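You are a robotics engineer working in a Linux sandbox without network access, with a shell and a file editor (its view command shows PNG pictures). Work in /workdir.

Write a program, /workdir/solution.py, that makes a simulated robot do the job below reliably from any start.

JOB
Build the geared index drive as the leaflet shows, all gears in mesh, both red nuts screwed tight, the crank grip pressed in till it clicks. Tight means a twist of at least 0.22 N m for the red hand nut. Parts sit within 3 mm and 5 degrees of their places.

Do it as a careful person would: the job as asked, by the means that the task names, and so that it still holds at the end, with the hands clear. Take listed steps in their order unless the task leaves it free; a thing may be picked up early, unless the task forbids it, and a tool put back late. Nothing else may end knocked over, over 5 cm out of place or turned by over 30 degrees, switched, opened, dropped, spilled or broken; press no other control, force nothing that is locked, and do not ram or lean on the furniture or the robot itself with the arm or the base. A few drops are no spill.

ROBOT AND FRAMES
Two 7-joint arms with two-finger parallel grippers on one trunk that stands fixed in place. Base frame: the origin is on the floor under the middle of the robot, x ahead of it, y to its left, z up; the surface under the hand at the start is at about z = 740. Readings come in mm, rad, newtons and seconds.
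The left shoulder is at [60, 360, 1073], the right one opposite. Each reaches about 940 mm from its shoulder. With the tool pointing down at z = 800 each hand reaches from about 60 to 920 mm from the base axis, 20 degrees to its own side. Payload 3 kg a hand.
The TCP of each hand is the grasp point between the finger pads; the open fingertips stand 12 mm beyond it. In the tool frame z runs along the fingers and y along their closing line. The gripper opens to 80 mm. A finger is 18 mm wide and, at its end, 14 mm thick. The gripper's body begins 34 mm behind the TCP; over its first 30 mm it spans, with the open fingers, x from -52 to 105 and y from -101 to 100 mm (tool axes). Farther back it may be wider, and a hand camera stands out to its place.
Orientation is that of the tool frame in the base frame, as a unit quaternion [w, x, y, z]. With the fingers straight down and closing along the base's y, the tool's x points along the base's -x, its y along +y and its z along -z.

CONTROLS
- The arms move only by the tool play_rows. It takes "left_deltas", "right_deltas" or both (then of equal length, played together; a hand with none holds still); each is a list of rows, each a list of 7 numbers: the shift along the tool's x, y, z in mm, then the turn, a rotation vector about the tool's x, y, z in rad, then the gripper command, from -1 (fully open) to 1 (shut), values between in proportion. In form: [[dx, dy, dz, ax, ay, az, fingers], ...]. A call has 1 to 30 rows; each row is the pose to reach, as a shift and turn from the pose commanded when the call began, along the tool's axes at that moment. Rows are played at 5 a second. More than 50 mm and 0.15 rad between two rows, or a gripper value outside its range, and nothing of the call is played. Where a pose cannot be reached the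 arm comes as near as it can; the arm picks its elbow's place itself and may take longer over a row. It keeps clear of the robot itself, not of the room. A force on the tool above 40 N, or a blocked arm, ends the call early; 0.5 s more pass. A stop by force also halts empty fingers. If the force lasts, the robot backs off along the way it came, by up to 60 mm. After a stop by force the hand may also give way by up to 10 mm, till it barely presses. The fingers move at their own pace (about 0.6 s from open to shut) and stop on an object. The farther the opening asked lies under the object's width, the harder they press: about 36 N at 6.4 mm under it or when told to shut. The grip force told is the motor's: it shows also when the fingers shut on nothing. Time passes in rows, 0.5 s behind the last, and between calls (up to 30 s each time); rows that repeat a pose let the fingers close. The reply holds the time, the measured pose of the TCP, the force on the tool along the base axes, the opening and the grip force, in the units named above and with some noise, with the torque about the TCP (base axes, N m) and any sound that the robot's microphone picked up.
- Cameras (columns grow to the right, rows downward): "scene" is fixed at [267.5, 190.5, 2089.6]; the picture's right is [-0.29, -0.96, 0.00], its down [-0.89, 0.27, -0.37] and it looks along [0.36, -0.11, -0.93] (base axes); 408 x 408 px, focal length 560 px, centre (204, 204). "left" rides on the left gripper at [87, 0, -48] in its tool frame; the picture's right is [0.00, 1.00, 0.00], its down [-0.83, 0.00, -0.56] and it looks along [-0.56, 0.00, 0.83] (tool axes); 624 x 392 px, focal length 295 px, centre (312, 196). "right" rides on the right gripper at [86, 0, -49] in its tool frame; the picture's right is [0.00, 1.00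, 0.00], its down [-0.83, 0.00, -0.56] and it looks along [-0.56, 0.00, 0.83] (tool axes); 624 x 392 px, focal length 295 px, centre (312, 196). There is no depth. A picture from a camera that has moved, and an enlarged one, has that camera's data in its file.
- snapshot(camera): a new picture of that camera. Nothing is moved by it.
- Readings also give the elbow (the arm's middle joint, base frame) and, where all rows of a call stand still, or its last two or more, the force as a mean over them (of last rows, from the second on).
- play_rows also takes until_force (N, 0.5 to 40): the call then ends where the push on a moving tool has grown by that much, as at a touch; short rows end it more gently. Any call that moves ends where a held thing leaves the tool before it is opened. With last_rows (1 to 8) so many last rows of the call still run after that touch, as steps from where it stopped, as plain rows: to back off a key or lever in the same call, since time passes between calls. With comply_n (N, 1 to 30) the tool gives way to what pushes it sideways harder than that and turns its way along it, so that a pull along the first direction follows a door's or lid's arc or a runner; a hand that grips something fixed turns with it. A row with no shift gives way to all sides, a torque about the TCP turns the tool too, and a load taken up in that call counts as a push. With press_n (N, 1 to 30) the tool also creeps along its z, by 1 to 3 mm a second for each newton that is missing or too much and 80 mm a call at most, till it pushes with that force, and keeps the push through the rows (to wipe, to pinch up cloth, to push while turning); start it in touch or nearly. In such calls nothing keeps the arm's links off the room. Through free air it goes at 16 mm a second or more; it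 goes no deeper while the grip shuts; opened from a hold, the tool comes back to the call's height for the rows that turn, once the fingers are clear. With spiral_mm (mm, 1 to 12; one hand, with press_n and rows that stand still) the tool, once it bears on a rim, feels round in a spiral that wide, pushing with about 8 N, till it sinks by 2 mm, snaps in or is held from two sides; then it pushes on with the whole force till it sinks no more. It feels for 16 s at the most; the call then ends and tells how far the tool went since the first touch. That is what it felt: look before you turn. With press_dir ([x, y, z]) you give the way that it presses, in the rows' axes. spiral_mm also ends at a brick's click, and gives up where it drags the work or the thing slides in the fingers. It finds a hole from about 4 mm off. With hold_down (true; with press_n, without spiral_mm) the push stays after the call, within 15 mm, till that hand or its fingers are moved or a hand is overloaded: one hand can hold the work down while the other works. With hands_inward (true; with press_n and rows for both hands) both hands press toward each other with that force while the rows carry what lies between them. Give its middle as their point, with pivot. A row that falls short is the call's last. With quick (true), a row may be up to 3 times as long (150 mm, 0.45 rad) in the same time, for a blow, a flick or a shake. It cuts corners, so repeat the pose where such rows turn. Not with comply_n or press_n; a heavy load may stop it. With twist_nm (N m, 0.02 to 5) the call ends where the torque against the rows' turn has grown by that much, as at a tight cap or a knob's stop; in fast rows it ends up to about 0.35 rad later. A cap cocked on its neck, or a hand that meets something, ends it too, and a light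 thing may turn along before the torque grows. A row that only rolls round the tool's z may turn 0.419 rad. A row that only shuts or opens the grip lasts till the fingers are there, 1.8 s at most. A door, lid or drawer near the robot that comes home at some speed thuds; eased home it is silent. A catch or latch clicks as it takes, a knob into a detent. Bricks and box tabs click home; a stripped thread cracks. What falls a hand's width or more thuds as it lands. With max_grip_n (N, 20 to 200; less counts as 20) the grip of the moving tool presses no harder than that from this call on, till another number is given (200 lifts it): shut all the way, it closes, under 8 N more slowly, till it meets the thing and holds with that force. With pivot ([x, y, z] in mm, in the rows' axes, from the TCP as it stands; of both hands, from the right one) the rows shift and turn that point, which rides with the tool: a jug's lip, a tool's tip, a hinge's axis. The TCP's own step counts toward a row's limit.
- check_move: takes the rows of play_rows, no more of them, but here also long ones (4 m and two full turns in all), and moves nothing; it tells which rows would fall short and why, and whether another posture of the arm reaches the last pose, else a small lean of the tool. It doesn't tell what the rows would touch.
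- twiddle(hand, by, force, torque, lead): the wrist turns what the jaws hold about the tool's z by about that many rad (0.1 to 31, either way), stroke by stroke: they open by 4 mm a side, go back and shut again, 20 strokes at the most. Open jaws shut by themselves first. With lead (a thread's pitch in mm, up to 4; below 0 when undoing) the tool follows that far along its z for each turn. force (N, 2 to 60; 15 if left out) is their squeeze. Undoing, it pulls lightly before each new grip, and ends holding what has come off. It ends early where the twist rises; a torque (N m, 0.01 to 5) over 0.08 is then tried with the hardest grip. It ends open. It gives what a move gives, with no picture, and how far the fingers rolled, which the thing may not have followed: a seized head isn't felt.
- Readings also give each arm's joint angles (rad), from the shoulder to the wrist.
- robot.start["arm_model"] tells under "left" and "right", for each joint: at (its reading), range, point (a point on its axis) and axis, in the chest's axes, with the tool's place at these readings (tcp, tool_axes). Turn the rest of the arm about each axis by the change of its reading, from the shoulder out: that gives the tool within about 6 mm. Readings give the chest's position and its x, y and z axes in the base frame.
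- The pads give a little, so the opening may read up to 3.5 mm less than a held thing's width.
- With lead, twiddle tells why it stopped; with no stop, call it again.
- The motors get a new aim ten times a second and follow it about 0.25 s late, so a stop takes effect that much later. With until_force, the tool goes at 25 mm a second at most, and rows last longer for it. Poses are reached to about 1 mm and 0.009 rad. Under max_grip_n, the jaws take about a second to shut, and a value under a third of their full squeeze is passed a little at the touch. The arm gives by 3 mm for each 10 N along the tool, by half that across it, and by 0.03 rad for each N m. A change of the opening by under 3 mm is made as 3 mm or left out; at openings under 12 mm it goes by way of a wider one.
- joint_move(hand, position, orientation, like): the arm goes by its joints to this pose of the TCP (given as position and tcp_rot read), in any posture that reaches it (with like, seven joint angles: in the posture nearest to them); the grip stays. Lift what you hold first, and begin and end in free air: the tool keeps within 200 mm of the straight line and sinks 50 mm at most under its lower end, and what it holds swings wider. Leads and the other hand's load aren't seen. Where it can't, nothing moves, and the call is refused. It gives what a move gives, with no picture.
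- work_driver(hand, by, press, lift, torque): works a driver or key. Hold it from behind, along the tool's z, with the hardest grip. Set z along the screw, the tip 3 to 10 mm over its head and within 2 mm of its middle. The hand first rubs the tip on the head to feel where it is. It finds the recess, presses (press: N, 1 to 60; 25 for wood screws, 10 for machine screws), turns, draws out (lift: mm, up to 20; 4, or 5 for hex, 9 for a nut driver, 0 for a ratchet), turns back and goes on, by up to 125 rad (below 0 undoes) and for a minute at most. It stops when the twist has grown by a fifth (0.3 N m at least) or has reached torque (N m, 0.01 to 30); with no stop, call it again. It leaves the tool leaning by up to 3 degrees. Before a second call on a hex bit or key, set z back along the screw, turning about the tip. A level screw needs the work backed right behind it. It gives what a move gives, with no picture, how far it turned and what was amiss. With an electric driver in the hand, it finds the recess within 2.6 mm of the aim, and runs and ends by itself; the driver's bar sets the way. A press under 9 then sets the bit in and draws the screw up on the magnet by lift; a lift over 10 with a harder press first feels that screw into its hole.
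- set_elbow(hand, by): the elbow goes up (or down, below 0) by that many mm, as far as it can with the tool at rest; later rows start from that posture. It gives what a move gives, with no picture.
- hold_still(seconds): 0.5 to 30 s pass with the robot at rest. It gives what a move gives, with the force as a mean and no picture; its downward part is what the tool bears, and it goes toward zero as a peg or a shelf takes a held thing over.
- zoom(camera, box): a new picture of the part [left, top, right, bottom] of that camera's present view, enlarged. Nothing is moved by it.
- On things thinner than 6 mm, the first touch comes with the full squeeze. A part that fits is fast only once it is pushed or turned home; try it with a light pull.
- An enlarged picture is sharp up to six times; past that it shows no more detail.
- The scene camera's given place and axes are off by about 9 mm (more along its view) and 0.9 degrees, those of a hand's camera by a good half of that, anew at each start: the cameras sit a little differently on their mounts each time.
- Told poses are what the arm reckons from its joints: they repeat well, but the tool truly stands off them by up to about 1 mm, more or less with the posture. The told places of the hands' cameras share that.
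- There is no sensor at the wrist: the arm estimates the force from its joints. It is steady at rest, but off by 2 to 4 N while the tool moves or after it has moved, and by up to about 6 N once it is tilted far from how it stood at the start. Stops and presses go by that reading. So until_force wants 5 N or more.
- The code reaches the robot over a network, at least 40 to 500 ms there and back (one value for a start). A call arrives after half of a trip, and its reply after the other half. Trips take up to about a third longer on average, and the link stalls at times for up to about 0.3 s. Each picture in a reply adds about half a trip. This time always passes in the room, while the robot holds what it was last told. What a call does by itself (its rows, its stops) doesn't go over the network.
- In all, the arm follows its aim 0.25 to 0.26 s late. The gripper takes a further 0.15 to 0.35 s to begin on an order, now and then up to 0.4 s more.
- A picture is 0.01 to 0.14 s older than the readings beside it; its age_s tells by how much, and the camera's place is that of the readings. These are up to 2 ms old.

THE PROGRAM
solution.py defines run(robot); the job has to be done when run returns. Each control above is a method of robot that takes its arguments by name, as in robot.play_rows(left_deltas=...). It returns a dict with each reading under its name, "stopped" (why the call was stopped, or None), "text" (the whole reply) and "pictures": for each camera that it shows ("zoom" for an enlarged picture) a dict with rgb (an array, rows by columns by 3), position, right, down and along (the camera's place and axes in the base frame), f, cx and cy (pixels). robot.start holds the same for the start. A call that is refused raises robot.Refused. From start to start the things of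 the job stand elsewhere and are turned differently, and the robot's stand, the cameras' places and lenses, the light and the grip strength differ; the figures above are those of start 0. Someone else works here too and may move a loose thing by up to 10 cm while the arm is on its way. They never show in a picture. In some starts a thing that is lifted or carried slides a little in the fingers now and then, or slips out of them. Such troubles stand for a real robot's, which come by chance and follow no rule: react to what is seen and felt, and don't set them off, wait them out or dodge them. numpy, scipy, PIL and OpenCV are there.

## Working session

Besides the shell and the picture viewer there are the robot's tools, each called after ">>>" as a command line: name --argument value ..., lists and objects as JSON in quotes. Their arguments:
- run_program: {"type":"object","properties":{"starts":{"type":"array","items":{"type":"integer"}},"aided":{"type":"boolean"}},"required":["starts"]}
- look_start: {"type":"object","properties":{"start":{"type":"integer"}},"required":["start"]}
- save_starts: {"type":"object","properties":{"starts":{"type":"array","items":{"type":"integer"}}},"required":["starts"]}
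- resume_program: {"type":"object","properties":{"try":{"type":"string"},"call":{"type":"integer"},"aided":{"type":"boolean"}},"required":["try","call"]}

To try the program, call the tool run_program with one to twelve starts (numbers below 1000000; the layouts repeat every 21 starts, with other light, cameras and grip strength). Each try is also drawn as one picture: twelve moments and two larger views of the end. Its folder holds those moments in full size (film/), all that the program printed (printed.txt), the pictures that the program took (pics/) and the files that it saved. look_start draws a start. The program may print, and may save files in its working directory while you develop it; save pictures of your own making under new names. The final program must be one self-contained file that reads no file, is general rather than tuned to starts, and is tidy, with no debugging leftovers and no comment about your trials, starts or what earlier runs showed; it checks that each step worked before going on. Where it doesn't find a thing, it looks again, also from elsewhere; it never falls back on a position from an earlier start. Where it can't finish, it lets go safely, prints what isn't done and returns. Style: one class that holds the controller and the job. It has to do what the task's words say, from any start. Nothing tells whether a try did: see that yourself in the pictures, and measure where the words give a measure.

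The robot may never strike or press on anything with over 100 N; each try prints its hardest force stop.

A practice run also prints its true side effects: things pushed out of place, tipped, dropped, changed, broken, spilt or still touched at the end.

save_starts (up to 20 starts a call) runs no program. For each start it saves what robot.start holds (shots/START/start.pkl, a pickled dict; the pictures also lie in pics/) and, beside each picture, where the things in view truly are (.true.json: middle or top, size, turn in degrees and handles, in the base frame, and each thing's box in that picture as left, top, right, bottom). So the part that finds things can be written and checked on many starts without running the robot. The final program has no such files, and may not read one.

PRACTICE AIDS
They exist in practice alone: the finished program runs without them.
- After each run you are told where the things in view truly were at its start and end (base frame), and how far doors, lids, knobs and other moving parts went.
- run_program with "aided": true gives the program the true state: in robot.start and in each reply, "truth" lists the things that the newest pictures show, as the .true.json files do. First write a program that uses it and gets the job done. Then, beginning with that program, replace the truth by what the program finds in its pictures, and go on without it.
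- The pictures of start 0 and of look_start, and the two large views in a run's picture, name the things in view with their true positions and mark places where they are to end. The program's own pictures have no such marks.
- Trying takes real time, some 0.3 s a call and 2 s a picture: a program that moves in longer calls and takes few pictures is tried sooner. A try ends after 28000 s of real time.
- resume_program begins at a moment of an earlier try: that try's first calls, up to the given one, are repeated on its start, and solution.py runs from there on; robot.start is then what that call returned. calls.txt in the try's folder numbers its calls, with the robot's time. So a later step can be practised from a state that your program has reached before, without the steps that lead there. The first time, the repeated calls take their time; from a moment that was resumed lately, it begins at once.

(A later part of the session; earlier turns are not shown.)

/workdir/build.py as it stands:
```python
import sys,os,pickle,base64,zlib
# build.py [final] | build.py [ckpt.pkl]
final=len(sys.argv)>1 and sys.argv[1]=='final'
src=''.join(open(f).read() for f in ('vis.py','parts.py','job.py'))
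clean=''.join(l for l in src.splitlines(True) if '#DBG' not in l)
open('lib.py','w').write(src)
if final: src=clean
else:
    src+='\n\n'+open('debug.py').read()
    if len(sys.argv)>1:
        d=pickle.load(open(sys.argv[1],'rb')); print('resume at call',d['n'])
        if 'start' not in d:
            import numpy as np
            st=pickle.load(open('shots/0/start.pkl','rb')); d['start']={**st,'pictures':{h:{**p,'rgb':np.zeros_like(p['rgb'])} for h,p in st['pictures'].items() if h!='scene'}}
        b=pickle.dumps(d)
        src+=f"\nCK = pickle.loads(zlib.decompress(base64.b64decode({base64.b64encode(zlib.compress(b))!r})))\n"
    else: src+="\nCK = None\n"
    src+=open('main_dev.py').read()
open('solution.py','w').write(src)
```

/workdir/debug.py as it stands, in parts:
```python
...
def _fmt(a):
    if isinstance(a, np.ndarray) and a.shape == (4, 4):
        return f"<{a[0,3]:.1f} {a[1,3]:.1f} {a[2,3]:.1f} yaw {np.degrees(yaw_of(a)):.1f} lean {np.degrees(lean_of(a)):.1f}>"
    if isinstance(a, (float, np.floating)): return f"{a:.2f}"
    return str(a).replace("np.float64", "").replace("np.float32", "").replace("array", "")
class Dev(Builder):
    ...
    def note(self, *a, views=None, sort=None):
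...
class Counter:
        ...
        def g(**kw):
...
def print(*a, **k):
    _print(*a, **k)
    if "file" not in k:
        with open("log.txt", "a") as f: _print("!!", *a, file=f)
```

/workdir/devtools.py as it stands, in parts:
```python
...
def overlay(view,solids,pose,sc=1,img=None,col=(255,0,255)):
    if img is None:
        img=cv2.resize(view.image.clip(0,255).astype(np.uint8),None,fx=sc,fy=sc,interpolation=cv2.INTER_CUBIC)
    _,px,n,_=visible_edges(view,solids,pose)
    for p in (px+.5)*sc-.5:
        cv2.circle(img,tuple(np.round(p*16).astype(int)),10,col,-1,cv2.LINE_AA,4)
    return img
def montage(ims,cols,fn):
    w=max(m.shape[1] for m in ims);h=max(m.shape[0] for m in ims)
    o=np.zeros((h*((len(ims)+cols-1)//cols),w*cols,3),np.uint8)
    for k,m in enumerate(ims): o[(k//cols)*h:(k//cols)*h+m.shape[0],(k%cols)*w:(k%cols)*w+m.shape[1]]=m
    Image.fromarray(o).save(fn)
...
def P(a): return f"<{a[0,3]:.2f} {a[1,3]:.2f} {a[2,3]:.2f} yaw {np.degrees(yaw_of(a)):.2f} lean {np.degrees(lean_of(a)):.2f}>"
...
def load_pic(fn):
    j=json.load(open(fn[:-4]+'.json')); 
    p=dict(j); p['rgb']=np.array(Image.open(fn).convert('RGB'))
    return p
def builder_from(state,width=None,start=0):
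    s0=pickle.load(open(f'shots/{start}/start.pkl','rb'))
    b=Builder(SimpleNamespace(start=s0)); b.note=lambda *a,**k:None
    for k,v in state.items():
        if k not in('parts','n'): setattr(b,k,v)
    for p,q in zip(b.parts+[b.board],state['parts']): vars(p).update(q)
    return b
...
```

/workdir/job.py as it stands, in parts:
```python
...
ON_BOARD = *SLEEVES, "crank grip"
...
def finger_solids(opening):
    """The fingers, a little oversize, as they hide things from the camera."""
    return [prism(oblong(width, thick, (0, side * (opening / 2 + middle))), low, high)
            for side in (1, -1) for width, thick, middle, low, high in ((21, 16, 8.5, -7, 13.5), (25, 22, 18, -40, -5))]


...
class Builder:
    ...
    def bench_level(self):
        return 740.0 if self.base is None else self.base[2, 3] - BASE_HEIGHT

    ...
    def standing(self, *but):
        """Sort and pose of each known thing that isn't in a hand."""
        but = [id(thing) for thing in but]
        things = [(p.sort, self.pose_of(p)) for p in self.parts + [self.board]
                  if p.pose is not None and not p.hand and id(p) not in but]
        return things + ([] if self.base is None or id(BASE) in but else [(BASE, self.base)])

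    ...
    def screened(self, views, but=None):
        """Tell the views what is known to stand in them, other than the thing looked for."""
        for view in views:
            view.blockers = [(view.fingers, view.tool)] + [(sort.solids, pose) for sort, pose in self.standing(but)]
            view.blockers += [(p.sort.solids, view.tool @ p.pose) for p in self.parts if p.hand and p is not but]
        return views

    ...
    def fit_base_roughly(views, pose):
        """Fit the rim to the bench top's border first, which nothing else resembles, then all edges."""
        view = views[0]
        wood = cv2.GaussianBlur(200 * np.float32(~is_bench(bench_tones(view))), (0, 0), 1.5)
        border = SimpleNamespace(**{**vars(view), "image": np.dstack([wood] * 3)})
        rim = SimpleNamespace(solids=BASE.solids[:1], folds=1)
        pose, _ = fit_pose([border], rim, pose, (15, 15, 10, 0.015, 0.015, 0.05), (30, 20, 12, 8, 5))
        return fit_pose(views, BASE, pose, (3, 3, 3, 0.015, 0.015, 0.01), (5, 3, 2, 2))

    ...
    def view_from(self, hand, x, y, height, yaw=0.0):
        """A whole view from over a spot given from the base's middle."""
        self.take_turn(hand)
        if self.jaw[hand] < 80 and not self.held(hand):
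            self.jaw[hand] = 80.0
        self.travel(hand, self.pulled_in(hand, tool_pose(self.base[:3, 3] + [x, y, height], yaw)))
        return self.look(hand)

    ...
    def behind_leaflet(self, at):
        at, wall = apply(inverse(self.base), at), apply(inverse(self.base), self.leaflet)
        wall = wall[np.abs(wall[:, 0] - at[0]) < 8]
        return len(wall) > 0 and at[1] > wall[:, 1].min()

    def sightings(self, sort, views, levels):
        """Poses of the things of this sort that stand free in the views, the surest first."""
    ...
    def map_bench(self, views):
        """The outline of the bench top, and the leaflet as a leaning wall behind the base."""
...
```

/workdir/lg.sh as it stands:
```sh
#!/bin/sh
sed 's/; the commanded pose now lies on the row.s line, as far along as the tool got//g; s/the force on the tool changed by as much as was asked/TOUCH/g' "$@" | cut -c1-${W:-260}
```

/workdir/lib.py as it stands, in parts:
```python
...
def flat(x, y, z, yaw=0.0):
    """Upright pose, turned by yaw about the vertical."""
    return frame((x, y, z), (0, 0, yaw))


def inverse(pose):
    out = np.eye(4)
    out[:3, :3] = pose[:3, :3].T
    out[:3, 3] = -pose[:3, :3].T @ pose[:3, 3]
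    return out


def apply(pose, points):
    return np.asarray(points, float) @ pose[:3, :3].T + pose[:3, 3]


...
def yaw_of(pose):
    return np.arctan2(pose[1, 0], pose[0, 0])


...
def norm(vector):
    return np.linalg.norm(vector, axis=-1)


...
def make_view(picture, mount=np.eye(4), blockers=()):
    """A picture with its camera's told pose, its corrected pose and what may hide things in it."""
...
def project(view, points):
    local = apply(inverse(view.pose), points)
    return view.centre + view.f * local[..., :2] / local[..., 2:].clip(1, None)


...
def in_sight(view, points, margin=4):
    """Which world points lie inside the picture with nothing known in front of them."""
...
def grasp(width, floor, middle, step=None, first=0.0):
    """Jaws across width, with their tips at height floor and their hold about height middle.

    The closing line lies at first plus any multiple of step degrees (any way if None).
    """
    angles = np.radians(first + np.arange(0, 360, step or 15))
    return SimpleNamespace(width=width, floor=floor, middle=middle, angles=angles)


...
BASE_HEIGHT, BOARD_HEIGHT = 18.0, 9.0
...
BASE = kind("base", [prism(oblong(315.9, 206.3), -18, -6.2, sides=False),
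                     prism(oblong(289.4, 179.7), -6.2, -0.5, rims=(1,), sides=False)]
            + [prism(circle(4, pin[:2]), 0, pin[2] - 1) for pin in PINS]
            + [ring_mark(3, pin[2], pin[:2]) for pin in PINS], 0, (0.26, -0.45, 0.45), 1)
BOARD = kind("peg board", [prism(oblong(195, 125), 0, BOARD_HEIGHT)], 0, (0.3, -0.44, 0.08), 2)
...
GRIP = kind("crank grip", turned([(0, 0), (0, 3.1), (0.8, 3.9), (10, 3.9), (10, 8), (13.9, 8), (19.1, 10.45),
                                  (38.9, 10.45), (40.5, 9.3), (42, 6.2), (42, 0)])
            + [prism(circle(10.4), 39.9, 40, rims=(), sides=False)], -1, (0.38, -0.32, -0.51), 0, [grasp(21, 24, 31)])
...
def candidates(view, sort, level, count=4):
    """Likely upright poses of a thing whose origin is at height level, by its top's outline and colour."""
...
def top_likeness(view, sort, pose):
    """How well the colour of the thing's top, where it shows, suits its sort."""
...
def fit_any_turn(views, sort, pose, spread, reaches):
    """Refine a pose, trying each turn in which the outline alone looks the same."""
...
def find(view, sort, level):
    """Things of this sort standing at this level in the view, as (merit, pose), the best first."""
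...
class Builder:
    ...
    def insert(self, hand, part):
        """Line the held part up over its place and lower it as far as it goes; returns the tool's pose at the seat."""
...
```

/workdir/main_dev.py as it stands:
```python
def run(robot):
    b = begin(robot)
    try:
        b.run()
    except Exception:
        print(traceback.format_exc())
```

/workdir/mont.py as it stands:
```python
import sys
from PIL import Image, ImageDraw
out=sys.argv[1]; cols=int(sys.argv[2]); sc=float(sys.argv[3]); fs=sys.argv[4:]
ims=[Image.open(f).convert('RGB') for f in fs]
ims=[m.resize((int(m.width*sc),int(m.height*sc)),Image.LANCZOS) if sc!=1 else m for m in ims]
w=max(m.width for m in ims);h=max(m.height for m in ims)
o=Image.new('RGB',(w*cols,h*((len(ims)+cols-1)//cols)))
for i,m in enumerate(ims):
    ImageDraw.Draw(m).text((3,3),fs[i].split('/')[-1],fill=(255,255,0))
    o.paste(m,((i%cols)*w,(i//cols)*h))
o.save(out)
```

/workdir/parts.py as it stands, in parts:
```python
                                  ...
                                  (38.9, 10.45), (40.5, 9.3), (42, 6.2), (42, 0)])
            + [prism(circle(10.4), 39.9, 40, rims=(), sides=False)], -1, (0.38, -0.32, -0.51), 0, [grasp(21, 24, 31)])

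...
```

```bash
cd /workdir && cat > ed.py <<'E'
class Ed:
    def __init__(s,fn='job.py'): s.fn=fn; s.s=open(fn).read()
    def rep(s,old,new,all=False):
        n=s.s.count(old); assert n>=1,('missing',old); assert all or n==1,('multiple',old)
        s.s=s.s.replace(old,new)
    def between(s,a,b,new):
        i=s.s.index(a); j=s.s.index(b,i) if b else len(s.s)
        s.s=s.s[:i]+new+s.s[j:]
    def save(s): open(s.fn,'w').write(s.s)
E
python3 - <<'E'
from ed import Ed
e=Ed()
e.rep('''        self.map_bench(views)
        self.spot_all(views)
        self.map_bench(views)
''','''        self.spot_all(views)
        self.map_bench(views)
        for part in self.parts:
            if part.pose is not None and self.behind_leaflet(part.pose[:3, 3]):
                part.pose = None
''')
e.between('    def sightings(','    def map_bench(','''    def sightings(self, sort, views, levels):
        """Things of this sort that stand on the ground in the views, as (merit, pose)."""
        found = []
        for merit, pose in (f for view in views for level in levels for f in find(view, sort, level)):
            at = pose[:3, 3]
            ground = self.bench_level() if sort is BOARD else self.ground(at)
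            if merit > 0.5 and abs(at[2] - ground) < 4.5 and not self.behind_leaflet(at):
                found.append((merit, flat(*at[:2], ground + (sort is GRIP and ground > self.bench_level()), yaw_of(pose))))
        return found

    def spot_all(self, views):
        """Find the loose things anew; one that doesn't show stays where it was last seen."""
        loose = [self.board] + [part for part in self.parts if not part.fitted and not part.hand]
        levels = self.bench_level() + np.array([0, BOARD_HEIGHT, BASE_HEIGHT])
        for sort in {part.sort.name: part.sort for part in loose}.values():
            alike = [part for part in loose if part.sort is sort]
            before = [part.pose for part in alike if part.pose is not None]
            for part in alike:
                part.pose = None
            self.screened(views)
            found = [(0.45 if any(in_sight(v, apply(pose, sort.cloud)).mean() > 0.9 for v in views) else 0.75, pose)
                     for pose in before]
            found += self.sightings(sort, views, levels if sort.name in ON_BOARD or not before else levels[:1])
            self.note("spot", sort.name, [(round(m, 2), p[:3, 3].round()) for m, p in sorted(found, key=lambda f: -f[0])[:6]])  #DBG
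            for _, pose in sorted(found, key=lambda f: -f[0]):
                taken = [other for other_sort, other in self.standing() if other_sort not in (BASE, BOARD) or sort is BOARD]
                if alike and all(norm(other[:3, 3] - pose[:3, 3]) > 15 for other in taken):
                    alike.pop(0).pose = pose

''')
e.rep('''        views = []
        for hand, x, y, yaw in places:
            views.append(self.view_from(hand, x, y, 215, yaw))
            self.spot_all(views[-1:])
            if part.pose is not None:
                return
        raise RuntimeError(f"the {part.sort.name} wasn't found")
''','''        for hand, x, y, yaw in places:
            self.spot_all([self.view_from(hand, x, y, 215, yaw)])
            if all(other.pose is not None for other in self.parts if other.sort is part.sort):
                return
        if part.pose is None:
            raise RuntimeError(f"the {part.sort.name} wasn't found")
''')
e.rep("other_sort not in (BASE, BOARD) or sort is BOARD]","other_sort is not BASE and other_sort is not BOARD]")
e.save()
E
python3 build.py; ls runs/006_start0/pics/*.png | sed -n 4,28p | tr '\n' ' '; cat > t14.py <<'E'
from devtools import *
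import time,glob
st=pickle.load(open('runs/006_start0/ck00.pkl','rb'))
b=builder_from(st); b.note=lambda *a,**k:print(*a)
old=[p.pose for p in b.parts]
for p in b.parts+[b.board]: p.pose=None
b.leaflet=np.zeros((0,3))
fs=sorted(glob.glob('runs/006_start0/pics/*.png'))
R=[f for f in fs if 'right' in f][1:]; L=[f for f in fs if 'left' in f][5:]
sel=[R[0],R[6],R[7],L[0]]+L[6:10]; print(sel)
views=[]
for f in sel:
    h='left' if 'left' in f else 'right'
    v=make_view(load_pic(f),b.mount[h]); v.tool=v.told@inverse(b.lens[h]); v.fingers=finger_solids(80); views.append(v)
t=time.time(); b.spot_all(views); print(time.time()-t)
b.map_bench(views)
for p,o in zip(b.parts,old): print(p.sort.name,P(p.pose) if p.pose is not None else None,P(o),b.behind_leaflet(p.pose[:3,3]))
t=time.time(); b.spot_all(views[-1:]); print(time.time()-t)
for p,o in zip(b.parts,old): print(p.sort.name,P(p.pose) if p.pose is not None else None)
E
python3 t14.py | sed 's/np.float64//g; s/np.float32//g; s/array//g' | cut -c1-250
```

```text
runs/006_start0/pics/003_left.png runs/006_start0/pics/006_left.png runs/006_start0/pics/009_left.png runs/006_start0/pics/012_left.png runs/006_start0/pics/016_right.png runs/006_start0/pics/019_right.png runs/006_start0/pics/021_right.png runs/006_start0/pics/024_right.png runs/006_start0/pics/026_right.png runs/006_start0/pics/029_right.png runs/006_start0/pics/031_right.png runs/006_start0/pics/034_right.png runs/006_start0/pics/036_right.png runs/006_start0/pics/040_left.png runs/006_start0/pics/042_left.png runs/006_start0/pics/044_left.png runs/006_start0/pics/047_left.png runs/006_start0/pics/050_left.png runs/006_start0/pics/052_left.png runs/006_start0/pics/055_left.png runs/006_start0/pics/057_left.png runs/006_start0/pics/060_left.png runs/006_start0/pics/062_left.png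 runs/006_start0/pics/064_left.png runs/006_start0/pics/067_zoom.png ['runs/006_start0/pics/016_right.png', 'runs/006_start0/pics/031_right.png', 'runs/006_start0/pics/034_right.png', 'runs/006_start0/pics/040_left.png', 'runs/006_start0/pics/055_left.png', 'runs/006_start0/pics/057_left.png', 'runs/006_start0/pics/06
spot peg board []
spot white spacer [((0.69), ([643., 388., 739.])), ((0.68), ([661., 328., 739.]))]
spot blue spacer []
spot middle gear [((0.89), ([ 643., -157.,  739.])), ((0.83), ([ 643., -158.,  739.])), ((0.81), ([ 643., -158.,  739.])), ((0.81), ([ 643., -158.,  739.])), ((0.73), ([ 643., -158.,  739.]))]
spot crank gear [((0.85), ([894., 292., 739.])), ((0.79), ([894., 292., 739.])), ((0.78), ([895., 292., 739.])), ((0.69), ([894., 292., 739.]))]
spot pinion [((0.78), ([ 647., -308.,  739.]))]
spot index gear [((0.93), ([ 794., -333.,  739.]))]
spot pillar [((0.77), ([726., 349., 739.])), ((0.59), ([718., 347., 739.]))]
spot bridge [((0.95), ([859.,  21., 739.])), ((0.93), ([859.,  22., 739.])), ((0.79), ([859.,  22., 739.])), ((0.77), ([860.,  23., 739.])), ((0.61), ([861., 100., 739.])), ((0.58), ([860.,  35., 739.]))]
spot nut [((0.68), ([ 763., -174.,  739.])), ((0.59), ([ 827., -178.,  739.])), ((0.56), ([ 764., -173.,  739.])), ((0.56), ([ 827., -178.,  739.])), ((0.56), ([ 764., -174.,  739.])), ((0.55), ([ 827., -179.,  739.]))]
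spot crank arm [((0.88), ([848., 401., 739.])), ((0.84), ([847., 401., 739.])), ((0.58), ([1026.,  105.,  739.]))]
spot crank grip []
137.41944098472595
leaflet [[1170.0, 209.0], [985.0, 160.0], [978.0, 110.0], [970.0, 60.0], [960.0, 10.0], [955.0, -40.0], [948.0, -90.0], [940.0, -140.0], [932.0, -190.0], [942.0, -240.0]] bench (515, -586, 686, 1285)
white spacer <643.36 387.79 738.61 yaw 0.00 lean 0.00> <654.76 320.13 747.59 yaw 0.00 lean 0.00> False
white spacer <660.79 328.29 738.61 yaw 0.00 lean 0.00> <637.88 377.69 747.50 yaw 0.00 lean 0.00> FalseTraceback (most recent call last):
  File "/workdir/t14.py", line 17, in <module>
    for p,o in zip(b.parts,old): print(p.sort.name,P(p.pose) if p.pose is not None else None,P(o),b.behind_leaflet(p.pose[:3,3]))
                                                                                                                   ~~~~~~^^^^^^
TypeError: 'NoneType' object is not subscriptable
```

```bash
cd /workdir && python3 - <<'E'
from ed import Ed
e=Ed()
e.between('    def sightings(','    def spot_all(','''    def sightings(self, sort, views, lost):
        """Things of this sort that stand on the ground in the views, as (merit, pose)."""
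        usual = BOARD_HEIGHT if sort.name in ON_BOARD else 0
        heights = {usual, 0, BOARD_HEIGHT, BASE_HEIGHT} if lost else {usual}
        found = []
        for view, height in product(views, heights):
            for merit, pose in find(view, sort, self.bench_level() + height):
                at = pose[:3, 3]
                known = sort is not BOARD and self.board.pose is not None
                ground = self.ground(at) if known else self.bench_level() + usual
                if merit > 0.5 and abs(at[2] - ground) < 4.5 and not self.behind_leaflet(at):
                    in_socket = sort is GRIP and ground > self.bench_level()
                    found.append((merit, flat(*at[:2], ground + in_socket, yaw_of(pose))))
        return found

''')
e.rep('''        loose = [self.board] + [part for part in self.parts if not part.fitted and not part.hand]
        levels = self.bench_level() + np.array([0, BOARD_HEIGHT, BASE_HEIGHT])
''','''        loose = [part for part in self.parts if not part.fitted and not part.hand]
        loose.insert(len(loose) if self.board.pose is None else 0, self.board)
''')
e.rep('''            found += self.sightings(sort, views, levels if sort.name in ON_BOARD or not before else levels[:1])
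''','''            found += self.sightings(sort, views, self.bench is not None and len(before) < len(alike))
''')
e.save()
E
python3 build.py; sed -i 's/sel=\[R\[0\],R\[6\],R\[7\],L\[0\]\]+L\[6:10\]/sel=[R[0],R[7],R[8],L[0]]+L[7:11]; b.bench=None/' t14.py
python3 t14.py | sed 's/np.float64//g; s/np.float32//g; s/array//g' | cut -c1-200
```

```text
['runs/006_start0/pics/016_right.png', 'runs/006_start0/pics/034_right.png', 'runs/006_start0/pics/036_right.png', 'runs/006_start0/pics/040_left.png', 'runs/006_start0/pics/057_left.png', 'runs/006_s
spot white spacer [((0.84), ([655., 320., 748.])), ((0.82), ([638., 378., 748.])), ((0.79), ([654., 321., 748.])), ((0.71), ([637., 378., 748.]))]
spot blue spacer [((0.85), ([620., 436., 748.]))]
spot middle gear [((0.89), ([ 643., -157.,  739.])), ((0.81), ([ 643., -158.,  739.])), ((0.81), ([ 643., -158.,  739.]))]
spot crank gear [((0.85), ([894., 292., 739.])), ((0.78), ([895., 292., 739.])), ((0.75), ([894., 292., 739.])), ((0.69), ([894., 292., 739.]))]
spot pinion [((0.78), ([ 647., -308.,  739.]))]
spot index gear [((0.93), ([ 794., -333.,  739.])), ((0.9), ([ 794., -333.,  739.]))]
spot pillar [((0.93), ([717., 339., 748.])), ((0.69), ([716., 339., 748.])), ((0.64), ([700., 397., 748.]))]
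spot bridge [((0.95), ([859.,  21., 739.])), ((0.93), ([859.,  22., 739.])), ((0.79), ([859.,  22., 739.])), ((0.77), ([860.,  23., 739.])), ((0.61), ([861., 100., 739.])), ((0.55), ([858., -46., 739.
spot nut [((0.83), ([ 765., -173.,  739.])), ((0.68), ([ 763., -174.,  739.])), ((0.59), ([ 827., -178.,  739.])), ((0.57), ([ 828., -179.,  739.])), ((0.56), ([ 764., -173.,  739.])), ((0.56), ([ 827
spot crank arm [((0.89), ([847., 400., 739.])), ((0.88), ([848., 401., 739.])), ((0.84), ([847., 401., 739.])), ((0.58), ([1026.,  105.,  739.]))]
spot crank grip []
spot peg board [((0.76), ([667., 390., 739.])), ((0.61), ([ 993., -140.,  739.]))]
48.09814095497131
leaflet [[1170.0, 209.0], [985.0, 160.0], [980.0, 110.0], [970.0, 60.0], [960.0, 10.0], [955.0, -40.0], [946.0, -90.0], [940.0, -140.0], [931.0, -190.0], [942.0, -240.0]] bench (515, -586, 687, 1290)
white spacer <654.76 320.13 747.61 yaw 0.00 lean 0.00> <654.76 320.13 747.59 yaw 0.00 lean 0.00> False
white spacer <637.88 377.69 747.61 yaw 0.00 lean 0.00> <637.88 377.69 747.50 yaw 0.00 lean 0.00> False
blue spacer <619.95 435.92 747.61 yaw 0.00 lean 0.00> <619.96 435.92 747.62 yaw 0.00 lean 0.00> False
middle gear <642.51 -157.06 738.61 yaw 77.17 lean 0.00> <642.43 -156.83 740.94 yaw 77.17 lean 0.00> False
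crank gear <893.95 292.22 738.61 yaw 81.80 lean 0.00> <894.07 292.33 738.26 yaw 81.79 lean 0.00> False
pinion <646.79 -307.87 738.61 yaw 70.66 lean 0.00> <646.83 -307.90 738.47 yaw 70.65 lean 0.00> False
index gear <793.51 -333.45 738.61 yaw 31.81 lean 0.00> <793.27 -333.36 740.59 yaw 31.80 lean 0.00> False
pillar <717.36 338.68 747.61 yaw 0.00 lean 0.00> <717.35 338.69 747.68 yaw 0.00 lean 0.00> False
pillar <699.50 396.96 747.61 yaw 0.00 lean 0.00> <699.49 396.97 747.63 yaw 0.00 lean 0.00> False
bridge <858.71 21.09 738.61 yaw -91.73 lean 0.00> <859.70 22.09 738.57 yaw -91.43 lean 0.00> False
nut <764.71 -173.48 738.61 yaw 59.46 lean 0.00> <764.40 -173.61 738.85 yaw -0.32 lean 0.00> False
nut <826.93 -178.08 738.61 yaw 53.42 lean 0.00> <825.23 -178.20 738.73 yaw 51.31 lean 0.00> False
crank arm <847.19 400.20 738.61 yaw -87.02 lean 0.00> <848.04 400.61 738.72 yaw -86.82 lean 0.00> FalseTraceback (most recent call last):
  File "/workdir/t14.py", line 17, in <module>
    for p,o in zip(b.parts,old): print(p.sort.name,P(p.pose) if p.pose is not None else None,P(o),b.behind_leaflet(p.pose[:3,3]))
                                                                                                                   ~~~~~~^^^^^^
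TypeError: 'NoneType' object is not subscriptable
```

```bash
cd /workdir && cat > t15.py <<'E'
exec(open('t14.py').read().split('t=time.time()')[0])
b.screened(views)
ims=[]
for v in views:
    for pose in candidates(v,GRIP,747.6):
        p,s=fit_any_turn([v],GRIP,pose,(3, 3, 1.5, 0, 0, 0.05), (3, 2, 1.5))
        l=top_likeness(v,GRIP,p)
        if norm(p[:2,3]-(683,454))<20:
            print(P(pose),P(p),s,l,top_likeness.last)
    c=project(v,np.array([683,454,770.]))
    if (c>20).all() and (c<v.size-20).all():
        im=overlay(v,GRIP.solids,flat(682.3,454,748.6),6); x,y=(c*6).astype(int); ims.append(im[max(0,y-150):y+150,max(0,x-150):x+150])
montage(ims,3,'pics/g.png')
E
python3 t15.py
```

```text
['runs/006_start0/pics/016_right.png', 'runs/006_start0/pics/034_right.png', 'runs/006_start0/pics/036_right.png', 'runs/006_start0/pics/040_left.png', 'runs/006_start0/pics/057_left.png', 'runs/006_start0/pics/060_left.png', 'runs/006_start0/pics/062_left.png', 'runs/006_start0/pics/064_left.png']Traceback (most recent call last):
  File "/workdir/t15.py", line 9, in <module>
    print(P(pose),P(p),s,l,top_likeness.last)
                           ^^^^^^^^^^^^^^^^^
AttributeError: 'function' object has no attribute 'last'
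```

View /workdir/pics/g.png

```text
The path /workdir/pics/g.png does not exist. Please provide a valid path.
```

```bash
cd /workdir && sed -i 's/prism(circle(10.4), 39.9, 40, rims=(), sides=False)/prism(circle(10.2), 38.5, 40, rims=(), sides=False)/' parts.py && python3 build.py && python3 t15.py
```

```text
['runs/006_start0/pics/016_right.png', 'runs/006_start0/pics/034_right.png', 'runs/006_start0/pics/036_right.png', 'runs/006_start0/pics/040_left.png', 'runs/006_start0/pics/057_left.png', 'runs/006_start0/pics/060_left.png', 'runs/006_start0/pics/062_left.png', 'runs/006_start0/pics/064_left.png']
<681.41 454.78 747.60 yaw 0.00 lean 0.00> <682.87 455.03 747.27 yaw 0.00 lean 0.00> 0.8541985556144386 0.6399164228671889 [ 0.413 -0.376 -0.768]
```

View /workdir/pics/g.png

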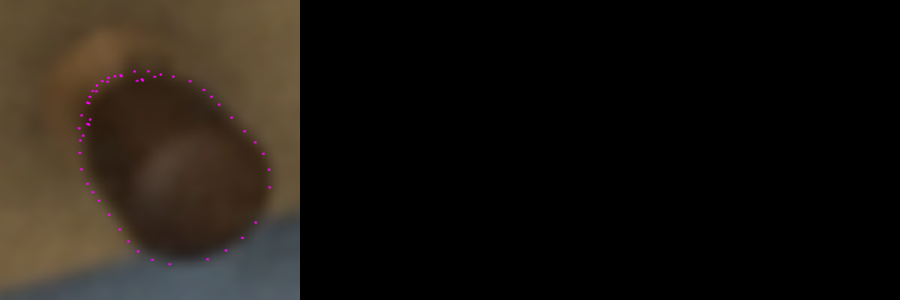

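```bash
cd /workdir && sed -i 's/(0.38, -0.32, -0.51), 0, \[grasp(21, 24, 31)\]/(0.4, -0.35, -0.62), 0, [grasp(21, 24, 31)]/' parts.py && python3 build.py && python3 -c "import solution"
```

```text
(no output)
```

>>> run_program --starts '[1,2,3]' --aided true

```text
start 1: the program ran to its end; ended at 231 s after 113 calls; force stops 0; side effects: drive spacer0 is still touched; picture: runs/015_start1/film.png
truly, at the start (base frame, mm): short white spacer middle [563.0, 281.0, 753.0], turned -95.0 degrees; short white spacer middle [568.0, 341.0, 753.0], turned -95.0 degrees; tall blue spacer middle [573.0, 401.0, 759.0], turned -95.0 degrees; middle gear middle [680.0, -161.0, 752.0], turned -79.0 degrees; crank gear middle [823.0, 317.0, 760.0], turned -86.0 degrees; walnut pinion middle [575.0, -316.0, 746.0], turned -94.0 degrees; marked index gear middle [811.0, -330.0, 752.0], turned -109.0 degrees; beech pillar middle [628.0, 276.0, 771.0], turned -95.0 degrees; beech pillar middle [633.0, 336.0, 771.0], turned -95.0 degrees; cherry bridge middle [864.0, 87.0, 746.0], turned -91.0 degrees; crank arm middle [761.0, 431.0, 746.0], turned -73.0 degrees; red hand nut middle [819.0, -124.0, 749.0], turned -72.0 degrees; red hand nut middle [801.0, -211.0, 749.0], turned -72.0 degrees; crank grip middle [638.0, 396.0, 771.0], turned -95.0 degrees; peg board middle [601.0, 341.0, 751.0], turned -95.0 degrees; drive base middle [730.0, 70.0, 785.0], turned -90.0 degrees
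truly, at the end (base frame, mm): short white spacer middle [575.0, 10.0, 775.0], turned -100.0 degrees; short white spacer middle [568.0, 341.0, 753.0], turned -95.0 degrees; tall blue spacer middle [574.0, 401.0, 759.0], turned -95.0 degrees; middle gear middle [680.0, -161.0, 752.0], turned -79.0 degrees; walnut pinion middle [575.0, -316.0, 746.0], turned -94.0 degrees; marked index gear middle [811.0, -330.0, 752.0], turned -109.0 degrees; beech pillar middle [628.0, 276.0, 771.0], turned -95.0 degrees; beech pillar middle [633.0, 336.0, 771.0], turned -95.0 degrees; cherry bridge middle [864.0, 87.0, 746.0], turned -91.0 degrees; crank arm middle [761.0, 431.0, 746.0], turned -73.0 degrees; red hand nut middle [819.0, -124.0, 749.0], turned -72.0 degrees; red hand nut middle [801.0, -211.0, 749.0], turned -72.0 degrees; crank grip middle [638.0, 396.0, 771.0], turned -95.0 degrees; drive base middle [729.0, 70.0, 785.0], turned -90.0 degrees; peg board middle [601.0, 341.0, 751.0], turned -95.0 degrees; drive leaflet middle [1012.0, 58.0, 873.0], turned -91.0 degrees
Trouble: the white spacer didn't go down
Trouble: the white spacer doesn't show clearly in the fingers
Trouble: the white spacer doesn't show clearly in the fingers
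Trouble: the white spacer doesn't show clearly in the fingers
Trouble: the white spacer doesn't show clearly in the fingers
Trouble: the white spacer doesn't show clearly in the fingers
Trouble: the white spacer doesn't show clearly in the fingers
Trouble: the white spacer doesn't show clearly in the fingers
Trouble: the white spacer doesn't show clearly in the fingers
Trouble: the white spacer doesn't show clearly in the fingers
Not done: white spacer, white spacer, blue spacer, middle gear, crank gear, pinion, index gear, pillar, pillar, bridge, nut, nut, crank arm, crank grip

start 2: the program ran to its end; ended at 534 s after 257 calls; force stops 0; side effects: drive index is still touched; picture: runs/015_start2/film.png
truly, at the start (base frame, mm): short white spacer middle [588.0, 330.0, 753.0], turned -102.0 degrees; short white spacer middle [600.0, 389.0, 753.0], turned -102.0 degrees; tall blue spacer middle [612.0, 448.0, 759.0], turned -102.0 degrees; middle gear middle [608.0, -163.0, 752.0], turned -63.0 degrees; crank gear middle [787.0, 275.0, 760.0], turned -81.0 degrees; walnut pinion middle [636.0, -332.0, 746.0], turned -84.0 degrees; marked index gear middle [836.0, -289.0, 752.0], turned -101.0 degrees; beech pillar middle [652.0, 317.0, 771.0], turned -102.0 degrees; beech pillar middle [664.0, 376.0, 771.0], turned -102.0 degrees; cherry bridge middle [877.0, 42.0, 746.0], turned -87.0 degrees; crank arm middle [891.0, 386.0, 746.0], turned -100.0 degrees; red hand nut middle [717.0, -158.0, 749.0], turned -79.0 degrees; red hand nut middle [802.0, -146.0, 749.0], turned -128.0 degrees; crank grip middle [676.0, 434.0, 771.0], turned -102.0 degrees; drive base middle [730.0, 70.0, 785.0], turned -90.0 degrees; peg board middle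 [632.0, 385.0, 751.0], turned -102.0 degrees
truly, at the end (base frame, mm): short white spacer middle [749.0, 114.0, 762.0], turned -139.0 degrees; tall blue spacer middle [749.0, 29.0, 768.0], turned -132.0 degrees; middle gear middle [749.0, 114.0, 778.0], turned -90.0 degrees; crank gear middle [687.0, 150.0, 786.0], turned -76.0 degrees; walnut pinion middle [749.0, 113.0, 784.0], turned -90.0 degrees; marked index gear middle [575.0, -191.0, 782.0], turned -96.0 degrees; beech pillar middle [652.0, 317.0, 771.0], turned -102.0 degrees; beech pillar middle [664.0, 376.0, 771.0], turned -102.0 degrees; cherry bridge middle [877.0, 42.0, 746.0], turned -87.0 degrees; crank arm middle [891.0, 386.0, 746.0], turned -100.0 degrees; red hand nut middle [717.0, -158.0, 749.0], turned -79.0 degrees; red hand nut middle [802.0, -146.0, 749.0], turned -128.0 degrees; crank grip middle [676.0, 434.0, 771.0], turned -102.0 degrees; peg board middle [632.0, 385.0, 751.0], turned -102.0 degrees; drive base middle [729.0, 69.0, 785.0], turned -90.0 degrees
Trouble: the pinion doesn't show clearly
Trouble: the pinion doesn't show clearly
Trouble: the index gear doesn't show clearly in the fingers
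Trouble: the pinion doesn't show clearly
Trouble: the index gear doesn't show clearly in the fingers
Trouble: the pinion doesn't show clearly
Trouble: the index gear doesn't show clearly in the fingers
Trouble: the index gear doesn't show clearly in the fingers
Trouble: the index gear doesn't show clearly in the fingers
Trouble: the index gear doesn't show clearly in the fingers
Not done: index gear, pillar, pillar, bridge, nut, nut, crank arm, crank grip

start 3: the program ran to its end; ended at 979 s after 282 calls; force stops 0; side effects: none; picture: runs/015_start3/film.png
truly, at the start (base frame, mm): short white spacer middle [594.0, 294.0, 753.0], turned -83.0 degrees; short white spacer middle [587.0, 353.0, 753.0], turned -83.0 degrees; tall blue spacer middle [580.0, 413.0, 759.0], turned -83.0 degrees; middle gear middle [685.0, -179.0, 752.0], turned -91.0 degrees; crank gear middle [795.0, 288.0, 760.0], turned -106.0 degrees; walnut pinion middle [684.0, -321.0, 746.0], turned -97.0 degrees; marked index gear middle [847.0, -305.0, 752.0], turned -79.0 degrees; beech pillar middle [659.0, 301.0, 771.0], turned -83.0 degrees; beech pillar middle [652.0, 361.0, 771.0], turned -83.0 degrees; cherry bridge middle [877.0, 82.0, 746.0], turned -82.0 degrees; crank arm middle [832.0, 421.0, 746.0], turned -104.0 degrees; red hand nut middle [864.0, -97.0, 749.0], turned -93.0 degrees; red hand nut middle [781.0, -158.0, 749.0], turned -91.0 degrees; crank grip middle [645.0, 421.0, 771.0], turned -83.0 degrees; peg board middle [619.0, 360.0, 751.0], turned -83.0 degrees; drive base middle [730.0, 70.0, 785.0], turned -90.0 degrees
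truly, at the end (base frame, mm): short white spacer middle [751.0, 115.0, 762.0], turned -114.0 degrees; short white spacer middle [689.0, 151.0, 762.0], turned -97.0 degrees; tall blue spacer middle [580.0, 413.0, 759.0], turned -83.0 degrees; middle gear middle [685.0, -179.0, 752.0], turned -91.0 degrees; crank gear middle [795.0, 288.0, 760.0], turned -106.0 degrees; walnut pinion middle [684.0, -321.0, 746.0], turned -97.0 degrees; marked index gear middle [847.0, -305.0, 752.0], turned -79.0 degrees; beech pillar middle [659.0, 301.0, 771.0], turned -83.0 degrees; beech pillar middle [652.0, 361.0, 771.0], turned -83.0 degrees; cherry bridge middle [877.0, 82.0, 746.0], turned -82.0 degrees; crank arm middle [832.0, 421.0, 746.0], turned -104.0 degrees; red hand nut middle [864.0, -97.0, 749.0], turned -93.0 degrees; red hand nut middle [781.0, -158.0, 749.0], turned -91.0 degrees; crank grip middle [645.0, 421.0, 771.0], turned -83.0 degrees; peg board middle [619.0, 360.0, 751.0], turned -83.0 degrees; drive base middle [731.0, 70.0, 785.0], turned -90.0 degrees
Trouble: the blue spacer wasn't found
Trouble: the blue spacer wasn't found
Trouble: the blue spacer wasn't found
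Trouble: the blue spacer wasn't found
Trouble: the blue spacer wasn't found
Trouble: the blue spacer wasn't found
Trouble: the blue spacer wasn't found
Not done: blue spacer, middle gear, crank gear, pinion, index gear, pillar, pillar, bridge, nut, nut, crank arm, crank grip
```

```bash
cd /workdir; ls runs
```

```text
001_start0
003_start0
004_start0
005_start0
006_start0
007_start0
008_start0
009_start0
010_start0
011_start0
012_start0
013_start0
014_start0
015_start1
015_start2
015_start3
```

```bash
cd /workdir && for s in 1 2 3; do ls -l --time-style=full-iso runs/015_start$s/{solution.py,log.txt,film.png,ck00.pkl} | awk '{print $7,$9}'; done; W=230 ./lg.sh runs/015_start1/log.txt | head -60
```

```text
12:57:43.632942543 runs/015_start1/ck00.pkl
00:00:00.000000000 runs/015_start1/film.png
13:01:01.497091660 runs/015_start1/log.txt
12:55:34.876820544 runs/015_start1/solution.py
12:58:04.829534693 runs/015_start2/ck00.pkl
00:00:00.000000000 runs/015_start2/film.png
13:07:24.119093267 runs/015_start2/log.txt
12:55:34.548603281 runs/015_start2/solution.py
12:57:47.991702715 runs/015_start3/ck00.pkl
00:00:00.000000000 runs/015_start3/film.png
13:17:05.104393673 runs/015_start3/log.txt
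12:55:34.825420938 runs/015_start3/solution.py
[3 3s]  base 0.88 <735.3 72.3 758.3 yaw -90.2 lean 0.3>
[6 10s]  calibration view 0.91 <731.2 67.2 766.3 yaw -90.1 lean 0.5>
[8 12s]  calibration view 0.94 <727.6 67.6 766.2 yaw -90.3 lean 0.5>
[10 15s]  calibration view 0.91 <729.6 67.4 766.4 yaw -90.1 lean 0.5>
[12 20s]  calibration view 0.83 <734.0 69.0 766.4 yaw -90.2 lean 0.6>
[14 23s]  calibration view 0.88 <728.3 74.1 765.6 yaw -89.9 lean 0.5>
[16 25s]  calibration view 0.94 <732.5 71.9 767.1 yaw -90.2 lean 0.6>
   <18 play_rows> stopped in row 15 (right hand): TOUCH []
[18 33s]  felt 758.20 [1.4, -0.1, 0.1]
[19 35s]  mount [ 0.5  -5.28  6.99 -0.2   0.78  0.3   2.47 -4.29  0.3 ] 0.27 0.78
[26 43s]  calibration view 0.89 <735.3 72.0 758.1 yaw -90.2 lean 0.1>
[28 45s]  calibration view 0.90 <735.1 72.2 759.8 yaw -90.1 lean 0.2>
[30 48s]  calibration view 0.92 <731.1 75.1 756.9 yaw -90.2 lean 0.0>
[32 52s]  calibration view 0.83 <734.6 66.3 757.9 yaw -90.1 lean 0.2>
[34 56s]  calibration view 0.88 <728.9 66.0 755.8 yaw -90.2 lean 0.3>
[36 57s]  calibration view 0.87 <728.2 66.2 757.9 yaw -90.1 lean 0.3>
   <38 play_rows> stopped in row 14 (left hand): TOUCH []
[38 66s]  felt 759.30 [0.4, 0.1, 0.3]
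[39 67s]  mount [-1.61 -3.17 -3.68 -0.06 -0.25  0.16 -0.17 -0.21 -0.47] 0.27 0.61
[47 75s]  spot white spacer [((0.89), ([566., 282., 750.])), ((0.88), ([571., 341., 750.]))]
[47 75s]  spot blue spacer []
[47 75s]  spot middle gear [((0.92), ([ 679., -161.,  741.])), ((0.89), ([ 679., -161.,  741.])), ((0.88), ([ 680., -160.,  741.])), ((0.83), ([ 681., -162.,  741.]))]
[47 75s]  spot crank gear [((0.86), ([825., 318., 741.])), ((0.85), ([825., 316., 741.])), ((0.81), ([823., 317., 741.])), ((0.63), ([823., 317., 741.]))]
[47 75s]  spot pinion []
[47 75s]  spot index gear [((0.93), ([ 811., -330.,  741.])), ((0.87), ([ 811., -330.,  741.]))]
[47 75s]  spot pillar [((0.94), ([636., 336., 750.])), ((0.9), ([631., 276., 750.])), ((0.73), ([629., 277., 750.])), ((0.71), ([634., 337., 750.]))]
[47 75s]  spot bridge [((0.94), ([865.,  88., 741.])), ((0.89), ([865.,  86., 741.])), ((0.89), ([865.,  87., 741.])), ((0.5), ([866., 165., 741.]))]
[47 75s]  spot nut [((0.75), ([ 800., -212.,  741.])), ((0.59), ([ 818., -125.,  741.])), ((0.55), ([ 819., -124.,  741.])), ((0.54), ([ 801., -210.,  741.])), ((0.54), ([ 818., -125.,  741.])), ((0.52), ([ 801., -212.,  741.]))]
[47 75s]  spot crank arm [((0.96), ([762., 431., 741.])), ((0.89), ([762., 432., 741.]))]
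[47 75s]  spot crank grip [((0.93), ([640., 397., 751.])), ((0.55), ([953., 120., 751.]))]
[47 75s]  spot peg board [((0.51), ([971., -55., 741.]))]
[47 75s]  leaflet [[1198.0, 338.0], [973.0, 289.0], [927.0, 239.0], [926.0, 189.0], [922.0, 139.0], [921.0, 89.0], [1051.0, 38.0], [1051.0, -12.0], [1048.0, -62.0], [1048.0, -112.0], [943.0, -161.0], [998.0, -211.0]] bench (518, -
[47 75s]  CHECKPOINT ck00 real 128s
[47 75s]  direct white spacer 6.96 left 0 -15.00
[49 106s] o001 relocate white spacer 0.95 <564.1 281.9 750.6 yaw 0.0 lean 0.0>
[56 114s]  gripped 22.50 22.70 [0.3, 0.5, 0.1]
[60 118s] o002 base 0.82 0.84 <731.1 70.2 759.3 yaw -90.4 lean 0.0>
[62 120s] o003 hold white spacer 0.84 <751.8 115.8 828.3 yaw -15.6 lean 0.1> moved [ 1.36 -0.06  0.6 ] [ 0.19  0.22 -0.  ] width 22.50
[67 125s]  lined up [-0.4  -0.3  55.04] [-0.07  0.24 -0.21] short 8
   <68 play_rows> stopped in row 6 (left hand): TOUCH []
[68 127s]  lowered [ 0.3  -0.5  49.04] [-0.7, -0.8, -0.7] [0.01, 0.08, -0.05]
   <69 play_rows> stopped in row 3 (left hand): it sank and bears again, or is held from two sides; the commanded pose is now the measured one ['the left tool went since the first touch: [-1.6, -0.4, -0.7]']
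[69 134s]  eased 0 [-1.5  -0.7  47.54] <750.5 114.2 821.9 yaw 150.0 lean 179.0> [0.5, -0.2, 0.2]
   <70 play_rows> stopped in row 4 (left hand): TOUCH []
[70 136s]  lowered [-1.4  -0.7  47.74] [0.7, 0.1, -0.1] [-0.3, 0.21, 0.07]
[71 140s]  eased 1 [-1.4  -0.7  47.54] <750.6 114.2 821.9 yaw 149.7 lean 178.8> [-2.8, 1.8, 4.6]
   <72 play_rows> stopped in row 3 (left hand): TOUCH []
[72 142s]  lowered [-1.4  -0.7  47.54] [-0.4, 1.0, -0.4] [-0.23, 0.28, -0.05]
!! Trouble: the white spacer didn't go down
[73 143s]  CHECKPOINT tr0073 real 184s
[77 147s] o004 base 0.82 0.84 <729.8 70.2 759.4 yaw -90.3 lean 0.1>
[79 148s] o005 hold white spacer 0.34 <749.2 115.2 829.1 yaw -14.5 lean 18.8> moved [ 1.49 -0.7  -0.2 ] [ 0.05 18.84  0.  ] width 21.50
!! Trouble: the white spacer doesn't show clearly in the fingers
[79 148s]  CHECKPOINT tr0079 real 191s
[80 151s]  rest <574.7 10.1 741.5 yaw -15.3 lean 0.0>
[82 156s] o006 hold white spacer 0.28 <578.8 8.5 772.1 yaw -15.0 lean 12.0> moved [-2.79  0.2  -0.27] [ 0.08 12.07  0.01] width 21.50
!! Trouble: the white spacer doesn't show clearly in the fingers
[82 156s]  CHECKPOINT tr0082 real 202s
[86 163s] o007 base 0.81 0.82 <729.9 70.2 759.5 yaw -90.2 lean 0.1>
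[88 164s] o008 hold white spacer 0.37 <749.9 115.5 829.4 yaw -14.6 lean 17.5> moved [ 1.39 -0.69 -0.08] [-0.07 17.8  -0.01] width 21.50
```

```bash
cd /workdir && R=runs/015_start1; python3 mont.py pics/m.png 2 1 $R/o001*.jpg $R/o002*.jpg $R/o003*.jpg $R/o004*.jpg $R/o005*.jpg $R/o006*.jpg; grep -E "^(49|59|60|62|76|77|79) " $R/truth.txt | cut -c1-330; sed -n '/^6[0-9] /p' $R/trace.txt | cut -c1-250
```

```text
49 short white spacer [563.0, 281.0, 753.0] y-95 t0; short white spacer [568.0, 341.0, 753.0] y-95 t0; tall blue spacer [573.0, 401.0, 759.0] y-95 t0; middle gear [680.0, -161.0, 752.0] y-79 t0; crank gear [823.0, 317.0, 760.0] y-86 t0; walnut pinion [575.0, -316.0, 746.0] y-94 t0; marked index gear [811.0, -330.0, 752.0] y-109 
59 short white spacer [751.0, 114.0, 833.0] y-110 t0; short white spacer [568.0, 341.0, 753.0] y-95 t0; tall blue spacer [574.0, 401.0, 759.0] y-95 t0; middle gear [680.0, -161.0, 752.0] y-79 t0; crank gear [823.0, 317.0, 760.0] y-86 t0; walnut pinion [575.0, -316.0, 746.0] y-94 t0; marked index gear [811.0, -330.0, 752.0] y-109
60 short white spacer [751.0, 114.0, 834.0] y-110 t0; short white spacer [568.0, 341.0, 753.0] y-95 t0; tall blue spacer [574.0, 401.0, 759.0] y-95 t0; middle gear [680.0, -161.0, 752.0] y-79 t0; crank gear [823.0, 317.0, 760.0] y-86 t0; walnut pinion [575.0, -316.0, 746.0] y-94 t0; marked index gear [811.0, -330.0, 752.0] y-109
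62 short white spacer [751.0, 115.0, 830.0] y-109 t0; short white spacer [568.0, 341.0, 753.0] y-95 t0; tall blue spacer [574.0, 401.0, 759.0] y-95 t0; middle gear [680.0, -161.0, 752.0] y-79 t0; crank gear [823.0, 317.0, 760.0] y-86 t0; walnut pinion [575.0, -316.0, 746.0] y-94 t0; marked index gear [811.0, -330.0, 752.0] y-109
76 short white spacer [752.0, 115.0, 835.0] y-100 t25; short white spacer [568.0, 341.0, 753.0] y-95 t0; tall blue spacer [574.0, 401.0, 759.0] y-95 t0; middle gear [680.0, -161.0, 752.0] y-79 t0; crank gear [823.0, 317.0, 760.0] y-86 t0; walnut pinion [575.0, -316.0, 746.0] y-94 t0; marked index gear [811.0, -330.0, 752.0] y-10
77 short white spacer [752.0, 115.0, 835.0] y-100 t25; short white spacer [568.0, 341.0, 753.0] y-95 t0; tall blue spacer [574.0, 401.0, 759.0] y-95 t0; middle gear [680.0, -161.0, 752.0] y-79 t0; crank gear [823.0, 317.0, 760.0] y-86 t0; walnut pinion [575.0, -316.0, 746.0] y-94 t0; marked index gear [811.0, -330.0, 752.0] y-10
79 short white spacer [750.0, 114.0, 831.0] y-100 t25; short white spacer [568.0, 341.0, 753.0] y-95 t0; tall blue spacer [574.0, 401.0, 759.0] y-95 t0; middle gear [680.0, -161.0, 752.0] y-79 t0; crank gear [823.0, 317.0, 760.0] y-86 t0; walnut pinion [575.0, -316.0, 746.0] y-94 t0; marked index gear [811.0, -330.0, 752.0] y-10
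61 play_rows left 120.1 [751.0, 115.3, 842.8] F [-0.6, 0.1, -0.3] M [-0.1, 0.05, -0.02] w 22.5 22.9 q [0.272, 0.848, 0.089, 1.388, -0.08, 0.908, -0.147] (1, [0.14, 0.79, 3.24, 0.0, 0.0, -0.0, 1.0]) {} 
63 play_rows left 121.4 [751.0, 115.0, 834.1] F [0.4, -0.2, -0.1] M [0.05, 0.34, 0.19] w 22.5 22.8 q [0.274, 0.862, 0.087, 1.386, -0.079, 0.895, -0.14] (1, [-1.06, 0.19, 8.44, -0.0, -0.0, -0.0, 1.0]) {} 
64 play_rows left 122.2 [752.5, 115.3, 829.6] F [0.2, 0.9, 0.3] M [-0.41, 0.13, 0.21] w 22.5 22.9 q [0.272, 0.876, 0.089, 1.374, -0.082, 0.895, -0.148] (1, [-0.91, 0.43, 4.74, -0.0, -0.0, 0.01, 1.0]) {} 
65 play_rows left 123.1 [752.6, 115.1, 829.7] F [0.1, 0.5, -0.1] M [-0.18, 0.28, 0.14] w 22.5 23.4 q [0.271, 0.871, 0.091, 1.384, -0.079, 0.88, -0.15] (1, [0.23, -0.59, 0.24, -0.0, -0.0, -0.0, 1.0]) {} 
66 play_rows left 124.0 [751.7, 114.5, 829.2] F [-0.5, 0.6, 0.1] M [-0.16, 0.1, 0.15] w 22.5 23.1 q [0.279, 0.873, 0.082, 1.382, -0.086, 0.885, -0.133] (1, [0.42, -0.47, 0.34, -0.0, 0.01, -0.0, 1.0]) {} 
67 play_rows left 124.9 [751.6, 114.6, 829.4] F [0.1, 0.2, 0.1] M [-0.1, 0.14, 0.26] w 22.5 23.1 q [0.272, 0.874, 0.089, 1.377, -0.08, 0.892, -0.147] (1, [-0.06, 0.5, -0.16, 0.01, 0.0, 0.0, 1.0]) {} 
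68 play_rows left 126.7 [752.3, 114.4, 823.4] F [-0.7, -0.8, -0.7] M [0.01, 0.08, -0.05] w 21.5 23.2 q [0.272, 0.885, 0.089, 1.377, -0.082, 0.876, -0.147] (19, [0.07, 0.27, 47.04, 0.0, 0.0, 0.0, 1.0]) {'until_force': 9} stopped in row 6 (left hand): 
69 play_rows left 134.3 [750.5, 114.2, 821.9] F [0.5, -0.2, 0.2] M [-0.32, 0.22, 0.07] w 21.5 23.2 q [0.278, 0.874, 0.084, 1.401, -0.087, 0.852, -0.136] (3, [0.0, 0.0, 0.0, 0.0, 0.0, 0.0, 1.0]) {'press_n': 8, 'spiral_mm': 3} stopped in row 3 (left ha
```

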